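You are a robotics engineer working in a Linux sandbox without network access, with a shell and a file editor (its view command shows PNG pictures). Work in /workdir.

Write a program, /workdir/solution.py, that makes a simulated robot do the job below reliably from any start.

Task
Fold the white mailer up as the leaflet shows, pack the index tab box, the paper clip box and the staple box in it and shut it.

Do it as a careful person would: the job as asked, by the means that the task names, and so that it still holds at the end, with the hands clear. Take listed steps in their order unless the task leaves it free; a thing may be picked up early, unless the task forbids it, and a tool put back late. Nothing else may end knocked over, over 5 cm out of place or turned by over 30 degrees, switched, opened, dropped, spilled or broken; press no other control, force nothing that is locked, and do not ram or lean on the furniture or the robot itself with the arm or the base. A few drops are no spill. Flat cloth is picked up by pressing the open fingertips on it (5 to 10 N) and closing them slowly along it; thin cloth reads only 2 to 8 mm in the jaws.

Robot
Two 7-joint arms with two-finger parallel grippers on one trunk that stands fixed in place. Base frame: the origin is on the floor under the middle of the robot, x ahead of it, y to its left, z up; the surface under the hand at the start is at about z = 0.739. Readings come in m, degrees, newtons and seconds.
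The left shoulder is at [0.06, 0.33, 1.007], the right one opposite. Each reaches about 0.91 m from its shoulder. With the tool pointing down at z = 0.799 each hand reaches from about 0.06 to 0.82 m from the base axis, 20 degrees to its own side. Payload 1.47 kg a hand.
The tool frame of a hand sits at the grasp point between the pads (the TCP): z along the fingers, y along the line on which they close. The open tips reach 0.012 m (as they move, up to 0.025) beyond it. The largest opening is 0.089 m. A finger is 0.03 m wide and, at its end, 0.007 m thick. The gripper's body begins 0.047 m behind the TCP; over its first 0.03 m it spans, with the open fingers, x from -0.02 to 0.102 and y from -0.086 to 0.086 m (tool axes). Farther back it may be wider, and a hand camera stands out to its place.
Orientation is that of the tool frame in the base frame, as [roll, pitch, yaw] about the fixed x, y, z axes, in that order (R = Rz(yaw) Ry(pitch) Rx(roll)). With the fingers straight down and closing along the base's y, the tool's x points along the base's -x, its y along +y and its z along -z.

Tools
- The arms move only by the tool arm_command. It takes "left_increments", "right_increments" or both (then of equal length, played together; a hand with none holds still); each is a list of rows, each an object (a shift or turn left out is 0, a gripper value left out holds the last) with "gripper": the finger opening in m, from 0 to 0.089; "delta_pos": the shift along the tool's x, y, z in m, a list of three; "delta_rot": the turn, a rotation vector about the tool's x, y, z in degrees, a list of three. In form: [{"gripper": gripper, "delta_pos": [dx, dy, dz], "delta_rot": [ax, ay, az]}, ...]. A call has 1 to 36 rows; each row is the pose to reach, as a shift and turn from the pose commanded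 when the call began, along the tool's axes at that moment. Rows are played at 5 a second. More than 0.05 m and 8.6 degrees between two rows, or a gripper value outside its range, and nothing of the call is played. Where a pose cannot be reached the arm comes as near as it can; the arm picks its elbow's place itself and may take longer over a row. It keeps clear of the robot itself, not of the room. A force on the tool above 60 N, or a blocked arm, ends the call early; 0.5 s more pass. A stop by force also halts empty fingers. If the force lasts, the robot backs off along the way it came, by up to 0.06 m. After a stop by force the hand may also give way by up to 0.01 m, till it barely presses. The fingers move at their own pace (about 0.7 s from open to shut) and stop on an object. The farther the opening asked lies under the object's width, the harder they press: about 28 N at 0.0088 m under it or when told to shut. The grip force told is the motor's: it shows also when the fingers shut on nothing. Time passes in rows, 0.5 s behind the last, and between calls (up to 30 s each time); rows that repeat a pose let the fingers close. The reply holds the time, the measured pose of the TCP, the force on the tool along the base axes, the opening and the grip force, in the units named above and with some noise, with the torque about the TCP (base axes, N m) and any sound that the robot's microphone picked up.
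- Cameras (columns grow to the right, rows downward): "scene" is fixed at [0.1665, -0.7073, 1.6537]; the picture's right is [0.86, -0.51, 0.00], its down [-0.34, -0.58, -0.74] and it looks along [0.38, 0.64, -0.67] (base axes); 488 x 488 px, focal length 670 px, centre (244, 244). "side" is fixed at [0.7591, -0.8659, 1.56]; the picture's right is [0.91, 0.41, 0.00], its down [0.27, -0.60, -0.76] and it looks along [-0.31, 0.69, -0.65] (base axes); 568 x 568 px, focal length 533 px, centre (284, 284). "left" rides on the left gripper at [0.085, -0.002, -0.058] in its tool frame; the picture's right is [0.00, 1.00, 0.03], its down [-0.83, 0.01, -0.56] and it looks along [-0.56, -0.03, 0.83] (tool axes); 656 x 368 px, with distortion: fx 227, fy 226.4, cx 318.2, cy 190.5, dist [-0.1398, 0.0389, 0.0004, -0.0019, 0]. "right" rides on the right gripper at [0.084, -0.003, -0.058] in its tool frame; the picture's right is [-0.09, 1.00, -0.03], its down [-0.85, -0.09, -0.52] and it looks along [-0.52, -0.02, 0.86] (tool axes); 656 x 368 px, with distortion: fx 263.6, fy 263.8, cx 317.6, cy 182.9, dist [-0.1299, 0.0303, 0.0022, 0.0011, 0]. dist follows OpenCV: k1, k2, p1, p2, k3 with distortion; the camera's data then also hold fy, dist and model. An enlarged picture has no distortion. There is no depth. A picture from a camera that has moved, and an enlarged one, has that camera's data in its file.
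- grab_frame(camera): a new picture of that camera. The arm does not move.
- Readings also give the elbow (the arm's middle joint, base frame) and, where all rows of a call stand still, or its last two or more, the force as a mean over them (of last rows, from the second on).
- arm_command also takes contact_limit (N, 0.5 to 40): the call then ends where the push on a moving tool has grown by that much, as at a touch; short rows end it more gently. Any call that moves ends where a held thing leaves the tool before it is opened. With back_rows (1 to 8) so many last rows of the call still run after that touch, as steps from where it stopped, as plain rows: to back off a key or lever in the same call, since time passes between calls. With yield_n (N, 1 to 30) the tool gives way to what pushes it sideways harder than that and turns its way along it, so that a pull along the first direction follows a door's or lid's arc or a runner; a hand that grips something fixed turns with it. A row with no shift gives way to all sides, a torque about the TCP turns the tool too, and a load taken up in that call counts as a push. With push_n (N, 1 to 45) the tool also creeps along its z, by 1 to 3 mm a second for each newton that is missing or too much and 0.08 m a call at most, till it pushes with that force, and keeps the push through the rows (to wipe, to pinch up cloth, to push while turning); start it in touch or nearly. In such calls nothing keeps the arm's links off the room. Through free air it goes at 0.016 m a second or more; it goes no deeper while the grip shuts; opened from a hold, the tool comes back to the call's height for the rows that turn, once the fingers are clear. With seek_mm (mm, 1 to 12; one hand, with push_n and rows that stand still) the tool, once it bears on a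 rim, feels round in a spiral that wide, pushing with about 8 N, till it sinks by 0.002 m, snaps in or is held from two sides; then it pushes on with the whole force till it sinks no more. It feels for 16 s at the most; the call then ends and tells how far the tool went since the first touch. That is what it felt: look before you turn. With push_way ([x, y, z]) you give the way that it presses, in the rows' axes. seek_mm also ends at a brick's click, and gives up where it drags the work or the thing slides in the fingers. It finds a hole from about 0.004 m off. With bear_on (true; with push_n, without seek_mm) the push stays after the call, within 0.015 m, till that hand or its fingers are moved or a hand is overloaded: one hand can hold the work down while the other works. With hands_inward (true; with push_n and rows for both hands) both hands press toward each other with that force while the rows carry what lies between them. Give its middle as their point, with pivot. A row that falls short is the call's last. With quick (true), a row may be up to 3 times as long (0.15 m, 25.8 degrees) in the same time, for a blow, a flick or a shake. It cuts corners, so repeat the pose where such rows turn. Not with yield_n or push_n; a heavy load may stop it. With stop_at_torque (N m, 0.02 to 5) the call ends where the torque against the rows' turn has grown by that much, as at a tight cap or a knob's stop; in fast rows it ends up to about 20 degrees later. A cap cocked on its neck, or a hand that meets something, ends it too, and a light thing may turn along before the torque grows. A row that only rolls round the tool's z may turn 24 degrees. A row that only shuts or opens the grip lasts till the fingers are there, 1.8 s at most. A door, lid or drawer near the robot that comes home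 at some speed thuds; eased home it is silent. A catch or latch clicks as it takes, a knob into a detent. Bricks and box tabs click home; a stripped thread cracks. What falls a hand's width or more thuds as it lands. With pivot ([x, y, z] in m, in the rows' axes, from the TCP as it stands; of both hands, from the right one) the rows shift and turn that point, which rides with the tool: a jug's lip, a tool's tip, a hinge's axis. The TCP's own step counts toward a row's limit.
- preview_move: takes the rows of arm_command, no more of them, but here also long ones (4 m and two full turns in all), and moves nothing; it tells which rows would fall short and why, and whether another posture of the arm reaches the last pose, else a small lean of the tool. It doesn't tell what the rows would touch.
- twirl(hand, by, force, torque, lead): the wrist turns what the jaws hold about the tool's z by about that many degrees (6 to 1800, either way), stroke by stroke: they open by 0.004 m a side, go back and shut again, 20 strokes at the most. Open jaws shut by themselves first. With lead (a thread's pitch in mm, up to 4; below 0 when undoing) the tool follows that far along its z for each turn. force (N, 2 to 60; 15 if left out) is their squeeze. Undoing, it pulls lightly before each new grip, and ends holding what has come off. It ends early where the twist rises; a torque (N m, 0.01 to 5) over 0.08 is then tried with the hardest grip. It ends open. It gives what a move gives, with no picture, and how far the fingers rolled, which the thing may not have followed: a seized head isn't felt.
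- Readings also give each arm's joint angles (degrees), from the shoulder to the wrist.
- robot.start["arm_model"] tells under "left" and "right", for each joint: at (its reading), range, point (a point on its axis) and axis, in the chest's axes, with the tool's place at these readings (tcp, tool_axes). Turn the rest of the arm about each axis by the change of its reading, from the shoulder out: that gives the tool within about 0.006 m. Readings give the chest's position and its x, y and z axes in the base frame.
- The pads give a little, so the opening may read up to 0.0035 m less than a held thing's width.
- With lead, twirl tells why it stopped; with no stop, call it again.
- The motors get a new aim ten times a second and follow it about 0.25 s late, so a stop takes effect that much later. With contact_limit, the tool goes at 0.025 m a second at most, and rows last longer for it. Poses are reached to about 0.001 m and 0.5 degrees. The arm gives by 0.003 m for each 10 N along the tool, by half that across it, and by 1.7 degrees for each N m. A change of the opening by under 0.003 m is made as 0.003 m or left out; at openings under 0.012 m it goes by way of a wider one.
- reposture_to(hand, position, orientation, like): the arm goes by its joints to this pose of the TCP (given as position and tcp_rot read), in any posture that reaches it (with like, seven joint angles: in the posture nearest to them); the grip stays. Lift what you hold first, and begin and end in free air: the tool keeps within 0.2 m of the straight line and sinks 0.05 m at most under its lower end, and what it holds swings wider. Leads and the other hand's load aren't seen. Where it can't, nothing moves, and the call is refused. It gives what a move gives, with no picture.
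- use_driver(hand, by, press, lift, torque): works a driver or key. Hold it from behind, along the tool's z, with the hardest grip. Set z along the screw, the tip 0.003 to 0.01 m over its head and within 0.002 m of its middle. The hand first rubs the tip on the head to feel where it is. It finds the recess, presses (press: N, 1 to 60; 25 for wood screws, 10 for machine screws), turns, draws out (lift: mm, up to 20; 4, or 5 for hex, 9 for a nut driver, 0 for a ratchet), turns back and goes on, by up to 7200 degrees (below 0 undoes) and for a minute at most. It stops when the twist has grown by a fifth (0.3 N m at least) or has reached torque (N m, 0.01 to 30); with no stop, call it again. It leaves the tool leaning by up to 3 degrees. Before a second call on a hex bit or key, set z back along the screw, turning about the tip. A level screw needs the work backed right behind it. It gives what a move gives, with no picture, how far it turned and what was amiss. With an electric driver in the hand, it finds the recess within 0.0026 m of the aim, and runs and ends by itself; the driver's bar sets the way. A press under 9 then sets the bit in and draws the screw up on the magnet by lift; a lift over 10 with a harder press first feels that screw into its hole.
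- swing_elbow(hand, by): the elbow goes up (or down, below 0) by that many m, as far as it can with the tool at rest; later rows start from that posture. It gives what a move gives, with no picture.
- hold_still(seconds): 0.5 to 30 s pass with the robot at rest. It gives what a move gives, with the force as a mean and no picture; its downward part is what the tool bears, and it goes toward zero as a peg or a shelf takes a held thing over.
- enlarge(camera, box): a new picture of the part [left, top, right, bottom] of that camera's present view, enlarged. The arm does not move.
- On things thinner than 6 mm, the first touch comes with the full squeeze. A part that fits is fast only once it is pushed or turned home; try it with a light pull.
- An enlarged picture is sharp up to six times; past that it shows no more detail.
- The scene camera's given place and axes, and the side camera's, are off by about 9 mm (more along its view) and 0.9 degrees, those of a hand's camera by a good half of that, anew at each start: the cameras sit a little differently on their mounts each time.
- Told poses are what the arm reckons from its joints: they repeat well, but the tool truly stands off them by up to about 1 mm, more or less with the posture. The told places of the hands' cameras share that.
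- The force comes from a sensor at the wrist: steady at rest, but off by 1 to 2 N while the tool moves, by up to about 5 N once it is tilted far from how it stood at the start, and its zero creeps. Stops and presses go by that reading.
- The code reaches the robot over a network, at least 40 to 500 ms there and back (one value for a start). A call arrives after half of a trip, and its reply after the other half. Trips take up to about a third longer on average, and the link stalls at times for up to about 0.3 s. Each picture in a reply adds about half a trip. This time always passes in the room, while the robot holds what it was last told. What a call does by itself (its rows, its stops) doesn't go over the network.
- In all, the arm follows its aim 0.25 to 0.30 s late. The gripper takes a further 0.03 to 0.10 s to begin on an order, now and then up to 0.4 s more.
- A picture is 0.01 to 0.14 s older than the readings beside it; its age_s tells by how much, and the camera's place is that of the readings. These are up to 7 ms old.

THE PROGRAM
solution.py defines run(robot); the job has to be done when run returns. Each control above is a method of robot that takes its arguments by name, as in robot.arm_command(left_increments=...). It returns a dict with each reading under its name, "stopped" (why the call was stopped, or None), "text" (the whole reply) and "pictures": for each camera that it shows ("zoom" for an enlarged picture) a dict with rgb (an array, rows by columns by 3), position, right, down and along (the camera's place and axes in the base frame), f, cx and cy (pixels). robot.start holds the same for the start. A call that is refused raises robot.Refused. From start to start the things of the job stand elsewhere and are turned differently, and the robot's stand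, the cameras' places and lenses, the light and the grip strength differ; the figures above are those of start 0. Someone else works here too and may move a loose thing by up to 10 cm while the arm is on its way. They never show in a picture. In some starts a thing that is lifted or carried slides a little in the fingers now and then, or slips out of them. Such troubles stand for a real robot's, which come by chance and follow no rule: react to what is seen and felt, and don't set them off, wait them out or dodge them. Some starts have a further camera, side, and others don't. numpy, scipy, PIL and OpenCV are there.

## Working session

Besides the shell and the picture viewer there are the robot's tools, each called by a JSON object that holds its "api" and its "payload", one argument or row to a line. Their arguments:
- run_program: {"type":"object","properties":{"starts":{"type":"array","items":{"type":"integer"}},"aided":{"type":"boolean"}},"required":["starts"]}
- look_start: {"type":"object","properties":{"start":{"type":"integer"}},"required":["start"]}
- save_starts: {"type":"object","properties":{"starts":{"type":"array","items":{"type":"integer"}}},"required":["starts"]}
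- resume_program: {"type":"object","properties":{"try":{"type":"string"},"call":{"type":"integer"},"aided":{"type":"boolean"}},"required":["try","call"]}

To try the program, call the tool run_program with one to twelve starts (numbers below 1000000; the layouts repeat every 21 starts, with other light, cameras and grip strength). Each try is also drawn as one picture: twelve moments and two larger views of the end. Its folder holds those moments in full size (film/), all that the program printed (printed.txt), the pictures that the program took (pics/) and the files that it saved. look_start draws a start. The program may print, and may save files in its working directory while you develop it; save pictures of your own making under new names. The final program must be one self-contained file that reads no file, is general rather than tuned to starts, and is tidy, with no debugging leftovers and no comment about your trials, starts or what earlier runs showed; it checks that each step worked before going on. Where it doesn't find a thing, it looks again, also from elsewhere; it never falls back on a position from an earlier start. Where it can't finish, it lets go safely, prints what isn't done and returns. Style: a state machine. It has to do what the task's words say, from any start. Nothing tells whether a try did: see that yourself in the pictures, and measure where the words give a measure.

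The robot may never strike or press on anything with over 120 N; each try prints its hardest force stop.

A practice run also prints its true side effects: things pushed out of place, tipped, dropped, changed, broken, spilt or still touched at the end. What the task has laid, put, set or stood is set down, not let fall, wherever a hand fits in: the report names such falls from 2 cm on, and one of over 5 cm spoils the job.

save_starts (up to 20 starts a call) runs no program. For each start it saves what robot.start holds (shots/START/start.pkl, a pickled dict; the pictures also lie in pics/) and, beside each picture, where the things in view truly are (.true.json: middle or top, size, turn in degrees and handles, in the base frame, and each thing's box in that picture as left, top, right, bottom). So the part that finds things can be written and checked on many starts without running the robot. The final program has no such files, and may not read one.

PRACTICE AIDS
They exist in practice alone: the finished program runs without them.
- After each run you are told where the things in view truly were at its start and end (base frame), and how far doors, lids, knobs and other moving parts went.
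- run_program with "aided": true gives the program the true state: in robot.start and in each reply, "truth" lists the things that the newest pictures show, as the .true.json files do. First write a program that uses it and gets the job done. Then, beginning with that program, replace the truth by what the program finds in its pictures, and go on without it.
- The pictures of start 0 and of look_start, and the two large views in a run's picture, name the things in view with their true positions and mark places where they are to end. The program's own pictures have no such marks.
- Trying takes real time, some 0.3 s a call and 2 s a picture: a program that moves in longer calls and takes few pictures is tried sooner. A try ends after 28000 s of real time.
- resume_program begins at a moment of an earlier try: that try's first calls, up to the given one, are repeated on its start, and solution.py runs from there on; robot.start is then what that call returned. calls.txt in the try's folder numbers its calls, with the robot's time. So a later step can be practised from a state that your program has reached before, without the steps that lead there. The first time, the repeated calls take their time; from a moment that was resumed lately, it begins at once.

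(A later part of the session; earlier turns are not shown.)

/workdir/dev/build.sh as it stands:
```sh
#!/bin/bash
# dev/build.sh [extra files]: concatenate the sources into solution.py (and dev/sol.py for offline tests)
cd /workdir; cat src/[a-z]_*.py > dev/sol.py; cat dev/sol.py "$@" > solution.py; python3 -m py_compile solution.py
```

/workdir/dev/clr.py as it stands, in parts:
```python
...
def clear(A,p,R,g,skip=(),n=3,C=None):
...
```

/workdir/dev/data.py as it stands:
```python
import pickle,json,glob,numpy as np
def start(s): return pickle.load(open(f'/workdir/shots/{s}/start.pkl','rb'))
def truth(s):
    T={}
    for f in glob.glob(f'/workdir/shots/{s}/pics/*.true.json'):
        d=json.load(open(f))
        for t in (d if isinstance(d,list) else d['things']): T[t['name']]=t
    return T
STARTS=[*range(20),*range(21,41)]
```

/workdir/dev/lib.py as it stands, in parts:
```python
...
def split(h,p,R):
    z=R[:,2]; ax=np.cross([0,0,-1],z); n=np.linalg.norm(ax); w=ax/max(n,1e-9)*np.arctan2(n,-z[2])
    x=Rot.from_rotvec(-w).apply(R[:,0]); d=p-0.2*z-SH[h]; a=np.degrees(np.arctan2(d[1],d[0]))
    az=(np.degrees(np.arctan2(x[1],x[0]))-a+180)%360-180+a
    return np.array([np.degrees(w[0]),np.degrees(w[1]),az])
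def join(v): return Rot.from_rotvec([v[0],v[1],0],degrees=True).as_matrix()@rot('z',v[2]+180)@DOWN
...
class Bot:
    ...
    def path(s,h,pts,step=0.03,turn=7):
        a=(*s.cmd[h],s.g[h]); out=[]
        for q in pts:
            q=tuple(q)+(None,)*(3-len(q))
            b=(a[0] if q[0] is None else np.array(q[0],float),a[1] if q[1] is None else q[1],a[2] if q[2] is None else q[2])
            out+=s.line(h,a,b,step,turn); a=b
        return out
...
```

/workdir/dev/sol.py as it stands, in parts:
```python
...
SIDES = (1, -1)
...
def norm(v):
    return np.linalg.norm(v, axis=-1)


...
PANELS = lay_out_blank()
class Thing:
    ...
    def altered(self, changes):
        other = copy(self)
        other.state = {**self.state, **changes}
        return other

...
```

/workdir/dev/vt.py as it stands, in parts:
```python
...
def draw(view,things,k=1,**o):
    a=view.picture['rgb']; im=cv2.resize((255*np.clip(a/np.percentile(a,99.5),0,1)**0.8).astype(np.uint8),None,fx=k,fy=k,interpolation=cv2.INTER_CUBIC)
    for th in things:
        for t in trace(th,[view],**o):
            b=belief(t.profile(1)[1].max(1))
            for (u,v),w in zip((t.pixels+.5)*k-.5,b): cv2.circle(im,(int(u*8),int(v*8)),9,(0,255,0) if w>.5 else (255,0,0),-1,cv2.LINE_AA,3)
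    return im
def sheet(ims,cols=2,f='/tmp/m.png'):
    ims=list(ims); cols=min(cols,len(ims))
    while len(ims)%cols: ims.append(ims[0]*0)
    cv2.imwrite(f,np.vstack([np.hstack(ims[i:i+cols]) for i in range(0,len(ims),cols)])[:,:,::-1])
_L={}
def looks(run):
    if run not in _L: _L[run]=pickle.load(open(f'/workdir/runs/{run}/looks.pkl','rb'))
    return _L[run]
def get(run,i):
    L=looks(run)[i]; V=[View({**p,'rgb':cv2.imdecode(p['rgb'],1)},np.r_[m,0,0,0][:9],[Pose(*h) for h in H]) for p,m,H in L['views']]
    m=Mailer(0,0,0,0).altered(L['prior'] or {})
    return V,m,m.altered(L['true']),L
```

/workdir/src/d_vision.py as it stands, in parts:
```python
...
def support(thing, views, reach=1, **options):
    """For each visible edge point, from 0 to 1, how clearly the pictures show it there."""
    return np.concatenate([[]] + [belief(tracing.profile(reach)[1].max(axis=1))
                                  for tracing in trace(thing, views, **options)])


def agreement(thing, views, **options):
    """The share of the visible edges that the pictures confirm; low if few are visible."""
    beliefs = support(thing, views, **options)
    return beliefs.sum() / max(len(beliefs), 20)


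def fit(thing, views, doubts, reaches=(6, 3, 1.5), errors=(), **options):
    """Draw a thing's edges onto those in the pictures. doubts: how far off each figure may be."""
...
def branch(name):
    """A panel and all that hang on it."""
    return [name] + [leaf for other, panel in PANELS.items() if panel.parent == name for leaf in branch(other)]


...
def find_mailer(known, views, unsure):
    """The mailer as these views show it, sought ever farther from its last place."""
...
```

```bash
cd /workdir && cat src/c_model.py src/d_vision.py; cat dev/vt.py
```

```text
# ---------------------------------------------------------------- the things

BOARD = 0.003
SPACING = 0.004                         # between the points that stand for an edge
BOX_SIZES = {'index tab box': (0.090, 0.050, 0.016), 'paper clip box': (0.070, 0.046, 0.017),
             'staple box': (0.066, 0.038, 0.016)}
BOX_HUES = {'index tab box': (-0.3, 0.95), 'paper clip box': (-0.75, -0.65), 'staple box': (0.7, 0)}


def along_edges(corners):
    """Points along a line through the corners, and the line's direction at each."""
    points, ways = [], []
    for a, b in zip(corners, corners[1:]):
        count = max(1, int(norm(b - a) / SPACING))
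        points += [a + (b - a) * (i + 0.5) / count for i in range(count)]
        ways += [unit(b - a)] * count
    return np.array(points), np.array(ways)


class Panel:
    """A panel of the flat blank. Its corners, in mm, begin with the two ends of its hinge."""

    def __init__(self, parent, corners):
        corners = np.c_[corners, np.zeros(len(corners))] / 1000
        if np.cross(corners[1] - corners[0], corners[2] - corners[1])[2] < 0:
            corners = np.roll(corners[::-1], 2, axis=0)
        self.parent, self.corners = parent, corners
        self.hull = ConvexHull(corners[:, :2]).equations
        self.crease = along_edges(corners[:2])
        self.cut = along_edges(np.roll(corners, -1, axis=0))

    def covers(self, points, margin=0):
        return (points[:, :2] @ self.hull[:, :2].T + self.hull[:, 2]).max(axis=1) < margin


def lay_out_blank():
    def across(parent, *half):
        other = [(-x, y) for x, y in half]
        return Panel(parent, other[:1] + list(half) + other[:0:-1])

    panels = {'base': across(None, (93, 54), (93, -54)),
              'front': across('base', (90.5, -54), (90.5, -119), (10, -119), (8.7, -113.3), (3, -109)),
              'back': across('base', (90.5, 54), (90.5, 119.5)),
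              'lid': across('back', (82.5, 119.5), (82.5, 223.3)),
              'tuck': across('lid', (77, 223.3), (77, 266), (73.5, 275), (68.5, 279.7), (60, 283))}
    for side in SIDES:
        ear = np.array([(90.5, 118), (90.5, 56.5), (141, 56.5), (141, 101), (116, 116)])
        for name, parent, corners in (
                ('front ear', 'front', ear * (1, -1)),
                ('back ear', 'back', ear),
                ('outer', 'base', [(93, 55), (93, -55), (158.5, -55), (158.5, 55)]),
                ('rim', ('outer', side), [(158.5, 52), (158.5, -52), (165, -52), (165, 52)]),
                ('inner', ('rim', side), [(165, 51.5), (165, -51.5), (229.4, -49), (229.4, 49)]),
                ('wing', 'lid', [(82.5, 217), (82.5, 121), (103, 127.5), (119, 138.7), (130.7, 152.7),
                                 (138.3, 165.5), (138.3, 197)])):
            panels[name, side] = Panel(parent, np.array(corners) * (side, 1))
    for name, panel in panels.items():
        for child in panels.values():
            if child.parent == name:
                free = ~child.covers(panel.cut[0], 0.0005)
                panel.cut = panel.cut[0][free], panel.cut[1][free]
    return panels


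PANELS = lay_out_blank()


class Thing:
    """Something that stands on a level surface. Its state holds all that pictures can tell."""

    def __init__(self, x, y, z, yaw):
        self.state = dict(x=x, y=y, z=z, yaw=yaw)

    def __getitem__(self, key):
        return self.state[key]

    def altered(self, changes):
        other = copy(self)
        other.state = {**self.state, **changes}
        return other

    @property
    def origin(self):
        return np.array([self['x'], self['y'], self['z']])

    @property
    def axes(self):
        return rot(UP, self['yaw'])

    def to_base(self, points):
        return self.origin + np.asarray(points) @ self.axes.T

    def to_own(self, points):
        return (points - self.origin) @ self.axes

    def pose(self, point, R, g=0, spot=(0, 0, 0), side=1):
        """The pose that puts a spot, measured from between the fingertips, at one's own point.

        For side -1 it is the mirror image of that pose."""
        tcp = point - R @ (UP * tip_length(g) + spot)
        return Pose(self.to_base(tcp * (side, 1, 1)), self.axes @ mirror(side, R), g)

    def outline(self):
        return self.edges()[0][:, :2]


class Mailer(Thing):
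    """Its state also holds each panel's fold angle. The base's is how far the lid's weight tips it."""

    def __init__(self, x, y, z, yaw):
        super().__init__(x, y, z, yaw)
        self.state.update(dict.fromkeys(PANELS, 0))
        self.locked = set()

    def frames(self):
        """For each panel, the turn and shift from the flat blank to the base frame."""
        frames = {None: (self.axes, self.origin + UP * BOARD / 2)}
        for name, panel in PANELS.items():
            R, t = frames[panel.parent]
            turn = rot(panel.crease[1][0], self[name])
            frames[name] = R @ turn, t + R @ (panel.corners[0] - turn @ panel.corners[0])
        return frames

    def edges(self):
        """Points in the middle of the board along all cuts and creases, with direction and normal."""
        frames, parts = self.frames(), []
        for name, panel in PANELS.items():
            R, t = frames[name]
            halfway = unit(R[:, 2] + frames[panel.parent][0][:, 2] * 1.001)
            for (points, ways), normal in (panel.cut, R[:, 2]), (panel.crease, halfway):
                parts.append((points @ R.T + t, ways @ R.T, np.tile(normal, (len(points), 1))))
        return [np.concatenate(column) for column in zip(*parts)]

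    def hides(self, points, eye):
        hidden = np.zeros(len(points), bool)
        frames = self.frames()
        for name, panel in PANELS.items():
            R, t = frames[name]
            a, b = (points - t) @ R, (eye - t) @ R
            hidden |= (a[:, 2] * b[2] < 0) & panel.covers(a + (b - a) * a[:, 2:] / (a[:, 2:] - b[2] + 1e-12))
        return hidden

    def sight(self, eye, only=PANELS):
        """Which edge points show, their direction, and the near and far side of the cut face."""
        points, ways, normals = self.edges()
        counts = [len(line[0]) for panel in PANELS.values() for line in (panel.cut, panel.crease)]
        is_cut = np.repeat([True, False] * len(PANELS), counts)
        wanted = np.repeat([name in only and shows for name in PANELS for shows in (True, self[name] > 40)], counts)
        face = normals * np.sign(np.sum((eye - points) * normals, axis=1))[:, None] * BOARD / 2
        open_cut = is_cut & (np.sum((eye - points) * np.cross(ways, normals), axis=1) > 0)
        near, far = points + face, points + face * np.where(open_cut, -1, 1)[:, None]
        wanted[wanted] = ~self.hides(near[wanted], eye)
        return wanted, ways, near, far


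class SmallBox(Thing):
    """Its x axis runs along its length."""

    def __init__(self, name, x, y, z, yaw):
        super().__init__(x, y, z, yaw)
        self.name = name
        self.state.update(scale=1, height=BOX_SIZES[name][2])

    @property
    def size(self):
        return np.r_[np.array(BOX_SIZES[self.name][:2]) * self['scale'], self['height']]

    def edges(self):
        """Points along the twelve edges, with direction and the normals of the two faces."""
        parts = []
        for (way, u, v, count), i, j in product(((X, Y, UP, 14), (Y, X, UP, 9), (UP, X, Y, 3)), SIDES, SIDES):
            points = np.outer((np.arange(count) + 0.5) / count - 0.5, way) + (i * u + j * v + UP) / 2
            parts.append([self.to_base(points * self.size)]
                         + [np.tile(self.axes @ w, (count, 1)) for w in (way, i * u, j * v)])
        return [np.concatenate(column) for column in zip(*parts)]

    def sight(self, eye):
        """Which edge points make up the outline, their direction, and points just outside them."""
        points, ways, *normals = self.edges()
        first, second = (np.sum((eye - points) * normal, axis=1) > 0 for normal in normals)
        return first ^ second, ways, points, points + sum(normals) * 1e-4


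# ---------------------------------------------------------------- seeing

class View:
    """A picture from a hand's camera, with the poses of both hands at that moment."""

    def __init__(self, picture, errors, hands):
        self.picture, self.errors, self.hands = picture, errors, hands
        rgb = picture['rgb'].astype(np.float32) + 6
        red, green, blue = cv2.split(np.log(cv2.GaussianBlur(rgb, (0, 0), 1.2)))
        self.colour = np.dstack([red - green, blue - green, green])
        self.desk, self.tints = None, {}
        level = cv2.GaussianBlur(rgb.mean(axis=2), (0, 0), 12) + 15
        self.tone = np.dstack([cv2.GaussianBlur(rgb[..., ::2], (0, 0), 0.6) / level[..., None],
                               1.5 * (red - green)])

    def camera(self):
        R = np.column_stack([self.picture[axis] for axis in ('right', 'down', 'along')])
        return self.picture['position'] + R @ self.errors[:3] + self.errors[6:], R @ from_rotvec(self.errors[3:6])

    def project(self, points):
        eye, R = self.camera()
        local = (points - eye) @ R
        x, y = np.moveaxis(local[..., :2] / np.maximum(local[..., 2:], 1e-3), -1, 0)
        k1, k2, p1, p2, k3 = self.picture.get('dist', np.zeros(5))
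        r2 = np.minimum(x * x + y * y, 6)
        k = 1 + r2 * (k1 + r2 * (k2 + r2 * k3))
        x, y = x * k + 2 * p1 * x * y + p2 * (r2 + 2 * x * x), y * k + 2 * p2 * x * y + p1 * (r2 + 2 * y * y)
        return np.stack([self.picture['cx'] + self.picture['f'] * x,
                         self.picture['cy'] + self.picture.get('fy', self.picture['f']) * y], axis=-1) - 0.5

    def shows(self, points):
        """Which points lie in the picture and behind no hand."""
        pixels, eye = self.project(points), self.camera()[0]
        shown = ((pixels > 3) & (pixels < np.array(self.tone.shape[1::-1]) - 4)).all(axis=-1)
        for p, R, g in self.hands:
            start, ray = (eye - p) @ R, (points[shown] - eye) @ R + 1e-12
            clear = np.ones(len(ray), bool)
            for low, high in hand_blocks(g):
                a, b = (low - start) / ray, (high - start) / ray
                clear &= np.maximum(np.minimum(a, b).max(axis=1), 0) > np.minimum(np.maximum(a, b).min(axis=1), 1)
            shown[shown] = clear
        return shown

    @staticmethod
    def sample(image, pixels):
        return cv2.remap(image, pixels.astype(np.float32), None, cv2.INTER_LINEAR, borderMode=cv2.BORDER_REPLICATE)

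    def slope(self, pixels, across):
        return self.sample(self.tone, pixels + 0.9 * across) - self.sample(self.tone, pixels - 0.9 * across)

    def against_desk(self, mailer):
        """The picture's colour less that of the desk round the mailer."""
        if self.desk is None:
            x, y = np.mgrid[0.3:0.85:0.015, -0.36:0.45:0.015].reshape(2, -1)
            points = np.c_[x, y, np.full_like(x, mailer['z'])]
            points = points[self.shows(points) & ~mailer.hides(points, self.camera()[0])]
            colours = self.sample(self.colour, self.project(points)[None]) if len(points) > 30 else self.colour
            self.desk = np.median(colours, axis=(0, 1))
        return self.colour - self.desk

    def tint(self, name, mailer):
        """How much each pixel has of a small box's colour."""
        if name not in self.tints:
            self.tints[name] = self.against_desk(mailer)[..., :2] @ np.float32(BOX_HUES[name])
        return self.tints[name]


class Tracing:
    """A thing's visible edges, laid over a view."""

    def __init__(self, thing, view, behind=None, **options):
        eye = view.camera()[0]
        seen, ways, near, far = thing.sight(eye, **options)
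        seen[seen] = view.shows(near[seen])
        if behind:
            seen[seen] = ~behind.hides(near[seen], eye)
        apart = norm(view.project(near[seen] + ways[seen] * SPACING) - view.project(near[seen]))
        seen[seen] = np.diff(np.cumsum(apart) // 4, prepend=0) > 0
        self.view, self.seen, self.count = view, seen, seen.sum()
        self.points = near[seen]
        self.pixels = view.project(self.points)
        self.across = unit((view.project(self.points + ways[seen] * 1e-4) - self.pixels)[:, ::-1] * (1, -1))
        width = np.sum((view.project(far[seen]) - self.pixels) * self.across, axis=1)
        self.across[width < 0] *= -1
        self.width = abs(width)[:, None]

    def strength(self, pixels):
        """How strongly each edge point shows at its row of pixels. A cut face is a dark band."""
        across = self.across[:, None]
        near = self.view.slope(pixels, across)
        far = self.view.slope(pixels + across * self.width[..., None], across)
        band = np.maximum(-near[..., 1], 0) + np.maximum(far[..., 1], 0)
        return np.where(self.width > 1, band, norm(near))

    def profile(self, reach):
        offsets = np.arange(-reach, reach + 0.01, 0.25)
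        return offsets, self.strength(self.pixels[:, None] + offsets[:, None] * self.across[:, None])


class Silhouette(Tracing):
    """A small box's outline: its colour has to end there."""

    def __init__(self, box, view, behind):
        super().__init__(box, view, behind)
        self.tint = view.tint(box.name, behind)

    def strength(self, pixels):
        across = self.across[:, None]
        inside, outside, *beyond = (self.view.sample(self.tint, pixels + by * across) for by in (-1.2, 1.2, 4, 7, 11))
        edge = 0.4 * norm(self.view.slope(pixels, across)) + np.maximum(inside - outside, 0)
        return edge * np.clip(1.5 - np.max(beyond, axis=0) / 0.14, 0, 1)


def trace(thing, views, **options):
    kind = Silhouette if isinstance(thing, SmallBox) else Tracing
    return [tracing for tracing in (kind(thing, view, **options) for view in views) if tracing.count]


def belief(strength):
    return strength ** 2 / (strength ** 2 + 0.09 ** 2)


def support(thing, views, reach=1, **options):
    """For each visible edge point, from 0 to 1, how clearly the pictures show it there."""
    return np.concatenate([[]] + [belief(tracing.profile(reach)[1].max(axis=1))
                                  for tracing in trace(thing, views, **options)])


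def agreement(thing, views, **options):
    """The share of the visible edges that the pictures confirm; low if few are visible."""
    beliefs = support(thing, views, **options)
    return beliefs.sum() / max(len(beliefs), 20)


def fit(thing, views, doubts, reaches=(6, 3, 1.5), errors=(), **options):
    """Draw a thing's edges onto those in the pictures. doubts: how far off each figure may be."""
    unknowns = [(thing.state, key, doubt) for key, doubt in doubts.items()]
    unknowns += [(each, i, doubt) for each in errors for i, doubt in enumerate([0.005] * 3 + [0.6] * 3 + [0.0012] * 2)]
    moved = np.zeros(len(unknowns))
    for reach in reaches:
        tracings = trace(thing, views, **options)
        if not tracings:
            return

        def positions():
            points = thing.edges()[0]
            return np.concatenate([np.sum(t.view.project(points[t.seen]) * t.across, axis=1) for t in tracings])

        misses, weights = [], []
        for tracing in tracings:
            offsets, strength = tracing.profile(reach)
            best = np.argmax(strength * (1 - 0.3 * (offsets / max(reach, 4)) ** 2), axis=1)
            misses += list(offsets[best])
            weights += list(belief(strength.max(axis=1)) * (abs(offsets[best]) < reach))
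        here, columns = positions(), []
        for holder, key, doubt in unknowns:
            holder[key] += doubt / 1000
            columns.append((positions() - here) * 1000)
            holder[key] -= doubt / 1000
        J, step = np.transpose(columns), np.zeros(len(unknowns))
        for scale in np.linspace(reach, max(reach / 4, 0.5), 8):
            weighted = J.T * (np.array(weights) / (1 + ((misses - J @ step) / scale) ** 2) / (4 * scale) ** 2)
            step = np.linalg.solve(weighted @ J + np.eye(len(step)), weighted @ misses - moved)
        moved += step
        for (holder, key, doubt), by in zip(unknowns, step):
            holder[key] += doubt * by


def search(thing, views, shift, turn, step, **options):
    """The thing, moved to the likeliest of the places on a grid about it."""
    shifts = np.array([(x, y, 0) for x, y in product(np.arange(-shift, shift + 1e-6, step), repeat=2)])
    radius = np.median(norm(thing.outline() - thing.origin[:2]))
    turns = np.linspace(-turn, turn, 2 * int(np.radians(turn) * radius / step) + 3)
    scores = np.zeros((len(turns), len(shifts)))
    for tracing in trace(thing, views, **options):
        for score, angle in zip(scores, turns):
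            points = thing.origin + (tracing.points - thing.origin) @ rot(UP, angle).T
            score += belief(tracing.strength(tracing.view.project(points[:, None] + shifts))).sum(axis=0)
    i, j = np.unravel_index(scores.argmax(), scores.shape)
    return thing.altered(dict(x=thing['x'] + shifts[j, 0], y=thing['y'] + shifts[j, 1], yaw=thing['yaw'] + turns[i]))


class Plan:
    """A level grid over the desk on which pictures are laid out."""

    def __init__(self, z, step):
        self.step = step
        x, y = np.meshgrid(np.arange(0.1, 1.1, step), np.arange(-0.8, 0.8, step))
        self.points = np.dstack([x, y, np.full_like(x, z)])

    def place(self, cell):
        return self.points[0, 0] + np.r_[cell, 0] * self.step

    def cells(self, points):
        return np.round((points[..., :2] - self.points[0, 0, :2]) / self.step).astype(int)

    def read(self, layer, points):
        column, row = np.clip(self.cells(points), 0, np.array(layer.shape[::-1]) - 1).T
        return layer[row, column]

    def distance_to(self, outlines):
        """For each cell, how far it is from the nearest hull of these sets of points."""
        free = np.ones(self.points.shape[:2], np.uint8)
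        for outline in outlines:
            cv2.fillConvexPoly(free, cv2.convexHull(self.cells(outline)), 0)
        return cv2.distanceTransform(free, cv2.DIST_L2, 5) * self.step

    def lay_out(self, view, image):
        return view.sample(image, view.project(self.points)), view.shows(self.points)


def find_blank(views, z):
    """The flat blank, at the place and turn where its outline best parts bright from dark."""
    plan, slopes = Plan(z, 0.006), 0
    for view in views:
        red, shown = plan.lay_out(view, np.log(cv2.blur(view.picture['rgb'][..., 0] + np.float32(20), (3, 3))))
        slope = np.gradient(cv2.GaussianBlur(red, (0, 0), 1.2))[::-1]
        slopes = slopes + shown * np.array(slope) / (np.hypot(*slope) + 0.04)
    points, ways = (np.concatenate([panel.cut[i] for panel in PANELS.values()]) for i in (0, 1))
    found = []
    for yaw in range(0, 360, 3):
        column, row = np.round(points @ rot(UP, yaw).T / plan.step).astype(int).T[:2] + 50
        score = 0
        for slope, inwards in zip(slopes, rot(UP, yaw + 90) @ ways.T):
            kernel = np.zeros((101, 101), np.float32)
            np.add.at(kernel, (row, column), inwards)
            score = score + cv2.filter2D(slope, -1, kernel, borderType=cv2.BORDER_CONSTANT)
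        _, best, _, cell = cv2.minMaxLoc(score)
        found.append((best, *plan.place(cell), yaw))
    return Mailer(*max(found)[1:])


def branch(name):
    """A panel and all that hang on it."""
    return [name] + [leaf for other, panel in PANELS.items() if panel.parent == name for leaf in branch(other)]


def scan_fold(mailer, views, name, span):
    """A panel's fold angle, from the edges of its branch."""
    def score(angle):
        beliefs = support(mailer.altered({name: angle}), views, 2, only=branch(name))
        return np.sum(beliefs - 0.5) - 0.1 * abs(angle - mailer[name])

    return max((angle for angle in mailer[name] + np.arange(-span, span + 1, 2) if -30 < angle < 130), key=score)


def find_mailer(known, views, unsure):
    """The mailer as these views show it, sought ever farther from its last place."""
    folded = [name for name, panel in PANELS.items()
              if name not in known.locked and (name in unsure or abs(known[name]) > 3 or known.state.get(panel.parent, 0) > 3)]
    guesses = []
    for grid in (0, 0, 1), (0.021, 8, 0.003), (0.11, 24, 0.005):
        found = search(known, views, *grid) if folded or grid[0] < 0.1 else find_blank(views, known['z'])
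        fit(found, views, dict(x=0.003, y=0.003, yaw=2), (6, 6, 3))
        for name in folded:
            if name in unsure or agreement(found, views, only=branch(name)) < 0.7:
                found.state[name] = scan_fold(found, views, name, 100 if name in unsure else 20)
        fit(found, views, {'x': 0.003, 'y': 0.003, 'yaw': 2, **dict.fromkeys(folded, 3)})
        guesses.append((agreement(found, views), -grid[0], found))
        if guesses[-1][0] > 0.7:
            break
    return max(guesses)[2]


def sureness(box, views, mailer):
    """From 0 to 1: the pictures show the box's outline, and its colour within."""
    tracings = [tracing for tracing in trace(box, views, behind=mailer) if tracing.count > 15]
    colours = [np.percentile(t.view.sample(t.tint, (t.pixels - 3 * t.across)[None]), 75) for t in tracings]
    return agreement(box, views, behind=mailer) * min(1, max(colours, default=0) / 0.15) * (abs(box['scale'] - 1) < 0.15)


def find_box(known, views, mailer):
    """The likeliest place of a small box."""
    plan, spots = Plan(known['z'] + 0.012, 0.005), []
    for view in views:
        laid = np.multiply(*plan.lay_out(view, np.clip(view.tint(known.name, mailer), 0, 0.3)))
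        blobs = cv2.GaussianBlur(laid, (0, 0), 2.5) - 1.3 * cv2.GaussianBlur(laid, (0, 0), 9)
        for _ in range(2):
            _, peak, _, cell = cv2.minMaxLoc(blobs)
            cv2.circle(blobs, cell, 12, 0, -1)
            spots.append((peak, plan.place(cell), view))
    guesses = [known.altered({})]
    for peak, (x, y, _), view in sorted(spots, key=lambda spot: -spot[0])[:4]:
        tried = [search(known.altered(dict(x=x, y=y, yaw=yaw, scale=scale)), [view], 0.021, 12, 0.003, behind=mailer)
                 for yaw, scale in product(range(0, 180, 30), (0.95, 1.04))]
        guesses += sorted(tried, key=lambda box: agreement(box, [view], behind=mailer))[-2:]
    for box in guesses:
        fit(box, views, dict(x=0.005, y=0.005, yaw=6, scale=0.05), behind=mailer)
    return max(guesses, key=lambda box: sureness(box, views, mailer))


def desk_margin(plan, views, mailer, boxes):
    """For each cell, how far it is from the desk's rim and from all that is no part of the job."""
    votes = 0
    for view in views:
        colour, shown = plan.lay_out(view, view.against_desk(mailer))
        even = cv2.morphologyEx(colour[..., 2], cv2.MORPH_GRADIENT, np.ones((3, 3))) < 0.3
        bare = even & (norm(colour[..., :2] * (1.5, 1)) < 0.17) & (abs(colour[..., 2] - 0.15) < 0.8)
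        votes = votes + shown * np.where(bare, 1, -1)
    desk = (votes > 0) | (plan.distance_to(thing.outline() for thing in [mailer, *boxes]) < 0.015)
    labels = cv2.connectedComponents(cv2.morphologyEx(desk.astype(np.uint8), cv2.MORPH_OPEN, np.ones((5, 5))))[1]
    desk = binary_fill_holes(labels == plan.read(labels, mailer.origin))
    return cv2.distanceTransform(desk.astype(np.uint8), cv2.DIST_L2, 5) * plan.step
import pickle,time,sys
sys.path.insert(0,'/workdir/dev')
from sol import *
from data import truth,start,STARTS
np.set_printoptions(precision=2,suppress=True,linewidth=170)
def survey(s):
    M={1:np.zeros(9),-1:np.zeros(9)}
    return M,[View(p,M[side],[Pose(*h) for h in H]) for side,(p,H) in pickle.load(open(f'/workdir/runs/058_start{s}/views.pkl','rb'))]
def draw(view,things,k=1,**o):
    a=view.picture['rgb']; im=cv2.resize((255*np.clip(a/np.percentile(a,99.5),0,1)**0.8).astype(np.uint8),None,fx=k,fy=k,interpolation=cv2.INTER_CUBIC)
    for th in things:
        for t in trace(th,[view],**o):
            b=belief(t.profile(1)[1].max(1))
            for (u,v),w in zip((t.pixels+.5)*k-.5,b): cv2.circle(im,(int(u*8),int(v*8)),9,(0,255,0) if w>.5 else (255,0,0),-1,cv2.LINE_AA,3)
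    return im
def sheet(ims,cols=2,f='/tmp/m.png'):
    ims=list(ims); cols=min(cols,len(ims))
    while len(ims)%cols: ims.append(ims[0]*0)
    cv2.imwrite(f,np.vstack([np.hstack(ims[i:i+cols]) for i in range(0,len(ims),cols)])[:,:,::-1])
_L={}
def looks(run):
    if run not in _L: _L[run]=pickle.load(open(f'/workdir/runs/{run}/looks.pkl','rb'))
    return _L[run]
def get(run,i):
    L=looks(run)[i]; V=[View({**p,'rgb':cv2.imdecode(p['rgb'],1)},np.r_[m,0,0,0][:9],[Pose(*h) for h in H]) for p,m,H in L['views']]
    m=Mailer(0,0,0,0).altered(L['prior'] or {})
    return V,m,m.altered(L['true']),L
```

```bash
cd /workdir && cat dev/wrap.py; cat > /tmp/t.py <<'E'
from vt import *
V,m,t,L=get('085_start107',26)
print(L.keys())
a=t.altered({'front':128,('front ear',1):-13,('front ear',-1):-11})
sheet([draw(v,[x],1.5,only=branch('front')) for x in (t,a) for v in V])
for ang in range(40,131,4):
    b=support(t.altered({'front':ang}),V,2,only=branch('front')); b2=support(m.altered({'front':ang,'x':t['x'],'y':t['y'],'yaw':t['yaw']}),V,2,only=branch('front'))
    print(ang,len(b),round((b-.5).sum(),1),len(b2),round((b2-.5).sum(),1))
E
PYTHONPATH=dev python3 /tmp/t.py
```

```text
# ================= DEV WRAPPER (never in the final program)
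import pickle, traceback, time, glob, sys
class D: T={}; was={}; n=0; f=None; seen=[]; t=0; looks=[]; state=''; scene=None; CHEAT=False; FINE=(); RESUME=None; UNTIL=None; ONCE=False
def log(*a): print(*a,file=D.f,flush=True)
def fmt(v,k=1): return ' '.join('%.*f'%(k,x) for x in v)
TN={'front wall':'front','back wall':'back','lid':'lid','tuck flap':'tuck'}
for _s,_k in((1,'right '),(-1,'left ')): TN.update({_k+a:(b,_s) for a,b in(('front ear','front ear'),('back ear','back ear'),('outer wall','outer'),('wall top','rim'),('inner wall','inner'),('lid wing','wing'))})
def short(k): return k if isinstance(k,str) else ''.join(w[0] for w in k[0].split())+'+-'[k[1]<0]
def true_state():
    t=D.T.get('white mailer')
    if not t: return {}
    return dict(x=t['centre'][0],y=t['centre'][1],yaw=t['yaw'],**{}) | {TN[k]:v['now'] for k,v in D.T.items() if k in TN}
class Spy:
    def __init__(s,r): s.r=r; s.start=r.start; s.Refused=r.Refused; s.note(r.start)
    def note(s,r):
        D.t=r.get('time',D.t); D.seen=[]
        for t in r.get('truth',[]): k=t['name'].replace('white mailer ',''); D.T[k]=t; D.seen.append(k)
    def __getattr__(s,name):
        def call(**kw):
            try: r=getattr(s.r,name)(**kw)
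            except s.Refused as e: log('  REFUSED',name,str(e)[:150]); raise
            D.n+=1; s.note(r)
            if name=='grab_frame': return r
            fr=[f for f in traceback.extract_stack() if f.name not in('call','command','play','go','fly','take')][-1]
            msg='#%d t=%.0f %s'%(D.n,D.t,fr.name); m=D.scene and D.scene.mailer
            for h in('left','right'):
                if h+'_increments' in kw or kw.get('hand')==h:
                    R=Rotation.from_euler('xyz',r[h+'_tcp_rot'],degrees=True).as_matrix(); tip=np.array(r[h+'_position'])+(D.scene.hands[1 if h=='left' else -1].errors[6:] if D.scene else 0)+R[:,2]*tip_length(r[h+'_opening']); F=np.array(r[h+'_ft_force'])
                    msg+=' %s(%s) F(%s)'%(h[0].upper(),fmt((m.to_own(tip) if m else tip)*1000),fmt(F@m.axes if m else F,0))+(' o%.1f'%(r[h+'_opening']*1000)+('/%.0f'%r[h+'_grasp_force'] if r[h+'_grasp_force']>.5 else '') if r[h+'_opening']>.0004 else '')
            ex=' '.join(l for l in r['text'].split('\n') if not l.startswith(('left_','right_','chest','time','left joints','right joints','stops so far')))
            for u,v in(('the force on the tool changed by as much as was asked','TOUCH'),("; the commanded pose now lies on the row's line, as far along as the tool got",''),('hand out of reach, approached as far as the arm can','SHORT'),(' (1 is at the shoulder)',''),('; the commanded pose is now the measured one','')): ex=ex.replace(u,v)
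            ch=[]
            for k,v in true_state().items():
                if abs(v-D.was.get(k,0))>(.0015 if k in('x','y') else 1.5): D.was[k]=v; ch.append('%s=%.0f'%(short(k),v*1000 if k in('x','y') else v))
            for k in BOX_SIZES:
                if k in D.T and norm(np.subtract(D.T[k]['centre'],D.was.get(k,0)))>.0015: D.was[k]=D.T[k]['centre']; ch.append('%s(%s y%d t%d)'%(k[:3],fmt(np.array(D.was[k])*1000,0),D.T[k]['yaw'],D.T[k]['tilt']))
            if fr.name in D.FINE: ch=['%s=%.1f'%(short(TN[k]),D.T[k]['now']) for k in D.seen if k in TN and short(TN[k])[0] not in 'wlt']
            log(msg,ex[:160],'|',*ch)
            return r
        return call
def _wrap():
    look,locate,check,locate_box=Hands.look,Scene.locate,Scene.check,Scene.locate_box
    def look2(s,*sides):
        V=look(s,*sides); m=D.scene.mailer
        D.looks.append(dict(n=D.n,state=D.state,views=[(v.picture,v.errors.copy(),[tuple(h) for h in v.hands]) for v in V],prior=m and dict(m.state),true=true_state(),T=dict(D.T),boxes={k:dict(b.state) for k,b in D.scene.boxes.items()}))
        return V
    def diff(s):
        t=true_state(); m=s.mailer
        if not t: return fmt([m['x']*1000,m['y']*1000,m['yaw']])+' '+' '.join('%s=%.0f'%(short(k),m[k]) for k in PANELS if abs(m[k]-D.was.get(k,0))>3 and not D.was.update({k:m[k]}))
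        return 'err(%s) '%fmt([(m['x']-t['x'])*1000,(m['y']-t['y'])*1000,wrap(m['yaw']-t['yaw'])])+' '.join('%s=%.0f/%.0f'%(short(k),m[k],t[k]) for k in PANELS if k in t and abs(m[k]-t[k])>4)
    def cheat(s):
        t=true_state(); m=s.mailer
        if D.CHEAT: m.state.update({k:v for k,v in t.items() if abs(wrap(m[k]-v))>(.003 if k in('x','y') else 2 if k=='yaw' else 8)})
    def locate2(s,*a,**k):
        try: r=locate(s,*a,**k)
        except Failure:
            log('  LOOK%d FAILED'%(len(D.looks)-1))
            if not D.CHEAT: raise
            r=0
        log('  look%d %.2f'%(len(D.looks)-1,agreement(s.mailer,s.views)),diff(s)); cheat(s); return r
    def check2(s,folds,*a,**k):
        try: check(s,folds,*a,**k)
        except Failure as e:
            log('  CHECK FAILED',e)
            if not D.CHEAT: raise
        log('  check',*['%s=%.0f/%.0f'%(short(k),s.mailer[k],true_state().get(k,0)) for k in folds]); cheat(s)
        if D.CHEAT and any(not v[1]-5<=s.mailer[k]<=v[2]+5 for k,v in folds.items()): raise Failure('truly out of range')
    def box2(s,name,views):
        r=locate_box(s,name,views); b=s.boxes[name]; t=D.T.get(name)
        log('  box%d'%(len(D.looks)-1),name[:5],r,'%.2f'%sureness(b,views,s.mailer),fmt(b.origin*1000,0),t and 'err(%s) %.1f size %s'%(fmt((b.origin-t['centre'])[:2]*1000),wrap(2*(b['yaw']-t['yaw']))/2,fmt((b.size-t['size'])*1000))); return r
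    Hands.look,Scene.locate,Scene.check,Scene.locate_box=look2,locate2,check2,box2
    def spy(name,action):
        def act(scene,hands):
            D.scene=scene; D.state=name
            if D.RESUME:
                if name!=D.RESUME[1]: return
                S=pickle.load(open('/workdir/runs/%s/state_%s.pkl'%(D.RESUME[0],name),'rb')); D.RESUME=None; D.n=S['n']
                scene.mailer=Mailer(0,0,0,0).altered(S['mailer']); scene.mailer.locked=S.get('locked',{'base'}); scene.boxes={k:SmallBox(k,0,0,0,0).altered(v) for k,v in S['boxes'].items()}; scene.packed=[scene.boxes[k] for k in S['packed']]
                scene.plan=Plan(scene.mailer['z'],0.005); scene.margin=S['margin']
                for side,(mount,aim,on) in S['arms'].items(): hands[side].errors[:len(mount)]=mount; hands[side].aim=Pose(*aim); hands[side].bearing_on=on
            log('==',name,'call',D.n,'t=%.0f'%D.t,*([fmt(a.errors*np.repeat([1e3,1,1e3],3))+' |' for a in hands.arms.values()] if name in('calibrate','lift the front wall') else []))
            if scene.mailer and not glob.glob('state_%s.pkl'%name): pickle.dump(dict(n=D.n,mailer=scene.mailer.state,locked=scene.mailer.locked,boxes={k:b.state for k,b in scene.boxes.items()},packed=[b.name for b in scene.packed],margin=scene.margin,arms={s:(hands[s].errors,tuple(hands[s].aim),hands[s].bearing_on) for s in SIDES}),open('state_%s.pkl'%name,'wb'))
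            if name==D.UNTIL: raise KeyboardInterrupt
            try: return action(scene,hands)
            except Failure as e:
                log('!! FAILURE',name,':',e)
                if D.ONCE: raise KeyboardInterrupt
                raise
        return act
    for k,v in STATES.items(): STATES[k]=v._replace(action=spy(k,v.action))
_run=run
def run(robot):
    D.f=open('log.txt','w'); _wrap(); t0=time.time()
    try: _run(Spy(robot)); log('== END')
    except KeyboardInterrupt: pass
    except Failure: pass
    except Exception: log('!! CRASH',traceback.format_exc()[-900:])
    finally:
        log('== time %.0f real %.0f cpu %.0f'%(D.t,time.time()-t0,time.process_time()))
        for L in D.looks: L['views']=[({**p,'rgb':cv2.imencode('.png',p['rgb'])[1]},m,h) for p,m,h in L['views']]
        pickle.dump(D.looks,open('looks.pkl','wb'))Traceback (most recent call last):
  File "/tmp/t.py", line 1, in <module>
    from vt import *
  File "/workdir/dev/vt.py", line 3, in <module>
    from sol import *
  File "/workdir/dev/sol.py", line 14, in <module>
    import cv2
ModuleNotFoundError: No module named 'cv2'
```

View /tmp/m.png

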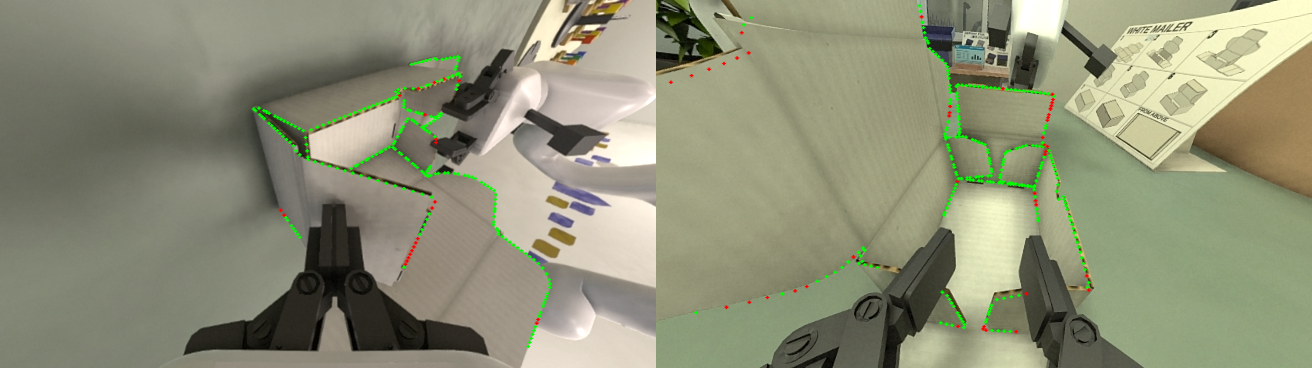

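```bash
cd /workdir && echo $PYTHONPATH; cat > dev/py <<'E'
#!/bin/bash
PYTHONPATH=/workdir/dev:$PYTHONPATH exec python3 "$@"
E
chmod +x dev/py; dev/py /tmp/t.py
```

```text
dict_keys(['n', 'state', 'views', 'prior', 'true', 'T', 'boxes'])
40 95 -10.6 70 -16.1
44 140 1.2 115 -7.0
48 143 2.0 118 -7.5
52 149 9.7 126 -5.1
56 157 21.2 131 5.3
60 128 5.7 133 -3.4
64 134 2.7 130 -9.1
68 125 -7.2 131 -16.7
72 126 -2.2 132 -19.2
76 127 44.2 131 3.1
80 129 29.6 132 6.8
84 132 6.5 132 3.1
88 133 5.3 134 4.0
92 135 2.8 135 5.5
96 136 -3.5 137 4.7
100 139 -9.8 139 -6.2
104 141 -13.4 141 -6.2
108 141 -9.8 144 -5.7
112 139 -11.8 143 -4.0
116 161 -1.1 163 5.8
120 163 0.3 165 7.6
124 163 1.9 165 11.6
128 188 5.3 190 15.8
```

View /tmp/m.png

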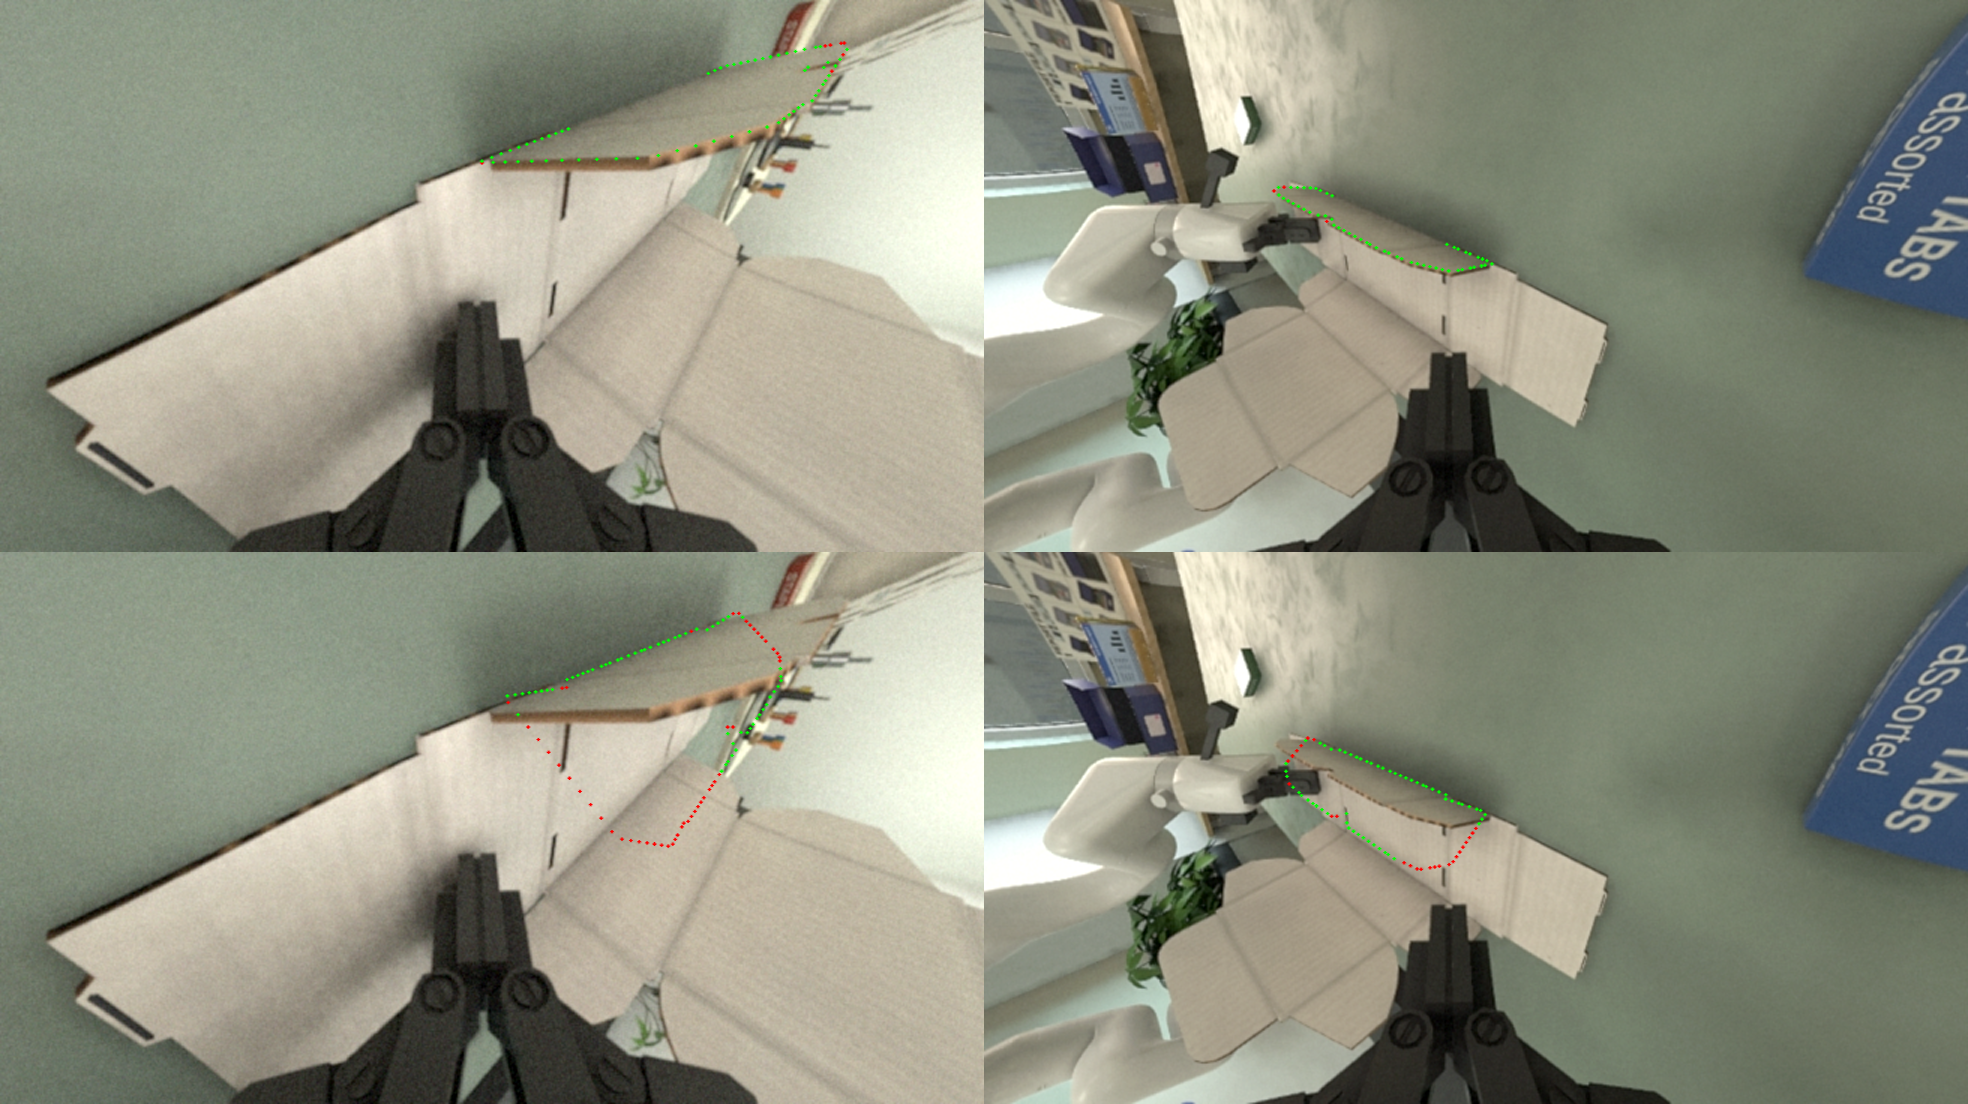

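```bash
cd /workdir
cat > dev/bench.py <<'E'
# offline: replay find_mailer on recorded looks. usage: bench.py mode runs...
from vt import *
import glob,multiprocessing as mp
def short(k): return k if isinstance(k,str) else ''.join(w[0] for w in k[0].split())+'+-'[k[1]<0]
def one(a):
    run,i,mode=a
    V,m,t,L=get(run,i)
    if len(V)!=2 or not L['prior'] or L['state'] in('find the things','make room','place the blank','calibrate') or L['state'].startswith('pack'): return
    if m['back']>60: m.locked={'base'}
    un=L.get('unsure')
    if un is None: un=[k for k in PANELS if m[k]!=0 and float(m[k]*10).is_integer() and m[k]!=-10 and m[k] not in (90,94,86,89)]
    if mode=='all': un=list(PANELS)
    elif mode=='check' and not un: return
    t0=time.process_time(); f=find_mailer(m,V,un)
    bad=['%s=%.0f/%.0f(%.0f)'%(short(k),f[k],t[k],m[k]) for k in PANELS if k in L['true'] and abs(f[k]-t[k])>(6 if k in('front','back') else 12) and (k in un or k in('front','back')) and not (isinstance(k,tuple) and k[0] in('rim','inner'))]
    for s in SIDES:
        a,b=(sum(x[k,s] for k in('outer','rim','inner')) for x in(f,t))
        if abs(a-b)>10 and ('inner',s) in un: bad.append('sum%d=%.0f/%.0f'%(s,a,b))
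    e=norm((f.origin-t.origin)[:2])*1000
    if e>2: bad.append('xy=%.1f'%e)
    return run,i,L['state'],agreement(f,V),bad,time.process_time()-t0
if __name__=='__main__':
    cv2.setNumThreads(1)
    runs=[os.path.basename(d) for r in sys.argv[2:] for d in sorted(glob.glob('/workdir/runs/%s*'%r)) if os.path.exists(d+'/looks.pkl')] if (os:=__import__('os')) else 0
    R=[]
    for run in runs:
        n=len(looks(run))
        with mp.Pool(2) as p: R+=[r for r in p.map(one,[(run,i,sys.argv[1]) for i in range(n)],1) if r]
        vt=sys.modules['vt']; vt._L.clear()
    for r in R:
        if r[4] or r[3]<.68: print(r[0],r[1],r[2][:22],'%.2f'%r[3],*r[4])
    print(len(R),'looks',sum(bool(r[4]) for r in R),'bad; cpu %.2f'%np.mean([r[5] for r in R]))
E
dev/build.sh; time dev/py dev/bench.py check 084 085
```

```text
084_start107 27 fold the front wall 0.72 xy=3.3
084_start107 30 fold the front wall 0.74 front=125/73(78)
084_start110 47 lock the first side 0.81 front=74/86(87) back=73/85(87)
084_start110 50 lock the first side 0.80 front=80/92(87) back=72/92(87)
084_start110 53 lock the first side 0.80 back=69/79(87) xy=2.3
084_start112 36 lock the first side 0.80 front=77/92(87) back=76/90(87)
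084_start112 39 lock the first side 0.74 back=76/92(87) xy=2.4
084_start112 42 lock the first side 0.77 front=70/78(87) xy=3.1
084_start117 38 lock the first side 0.84 front=78/92(87) back=76/89(87)
084_start117 44 lock the first side 0.83 back=77/93(87)
084_start121 39 lock the other side 0.84 back=88/76(89)
085_start107 26 fold the front wall 0.71 front=128/77(78)
085_start109 37 lock the first side 0.76 front=88/70(80)
085_start109 40 lock the first side 0.75 front=89/79(88) back=87/80(88)
085_start109 41 lock the first side 0.76 back=89/80(87)
085_start109 44 lock the other side 0.73 back=88/80(89) xy=2.6
085_start110 44 lock the first side 0.80 front=89/69(80)
085_start110 47 lock the first side 0.77 front=89/80(88)
085_start110 48 lock the first side 0.75 back=90/82(87)
085_start110 51 lock the other side 0.79 back=88/82(89)
085_start112 37 lock the first side 0.83 front=85/71(80)
085_start112 38 lock the first side 0.82 front=82/71(80)
085_start112 40 lock the first side 0.82 front=89/81(88)
085_start117 41 lock the first side 0.78 front=87/71(80)
085_start117 44 lock the first side 0.74 front=89/81(88)
085_start117 45 lock the first side 0.76 back=91/83(87)
146 looks 26 bad; cpu 1.59
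real	2m28.184s
user	4m9.932s
sys	0m4.174s
```

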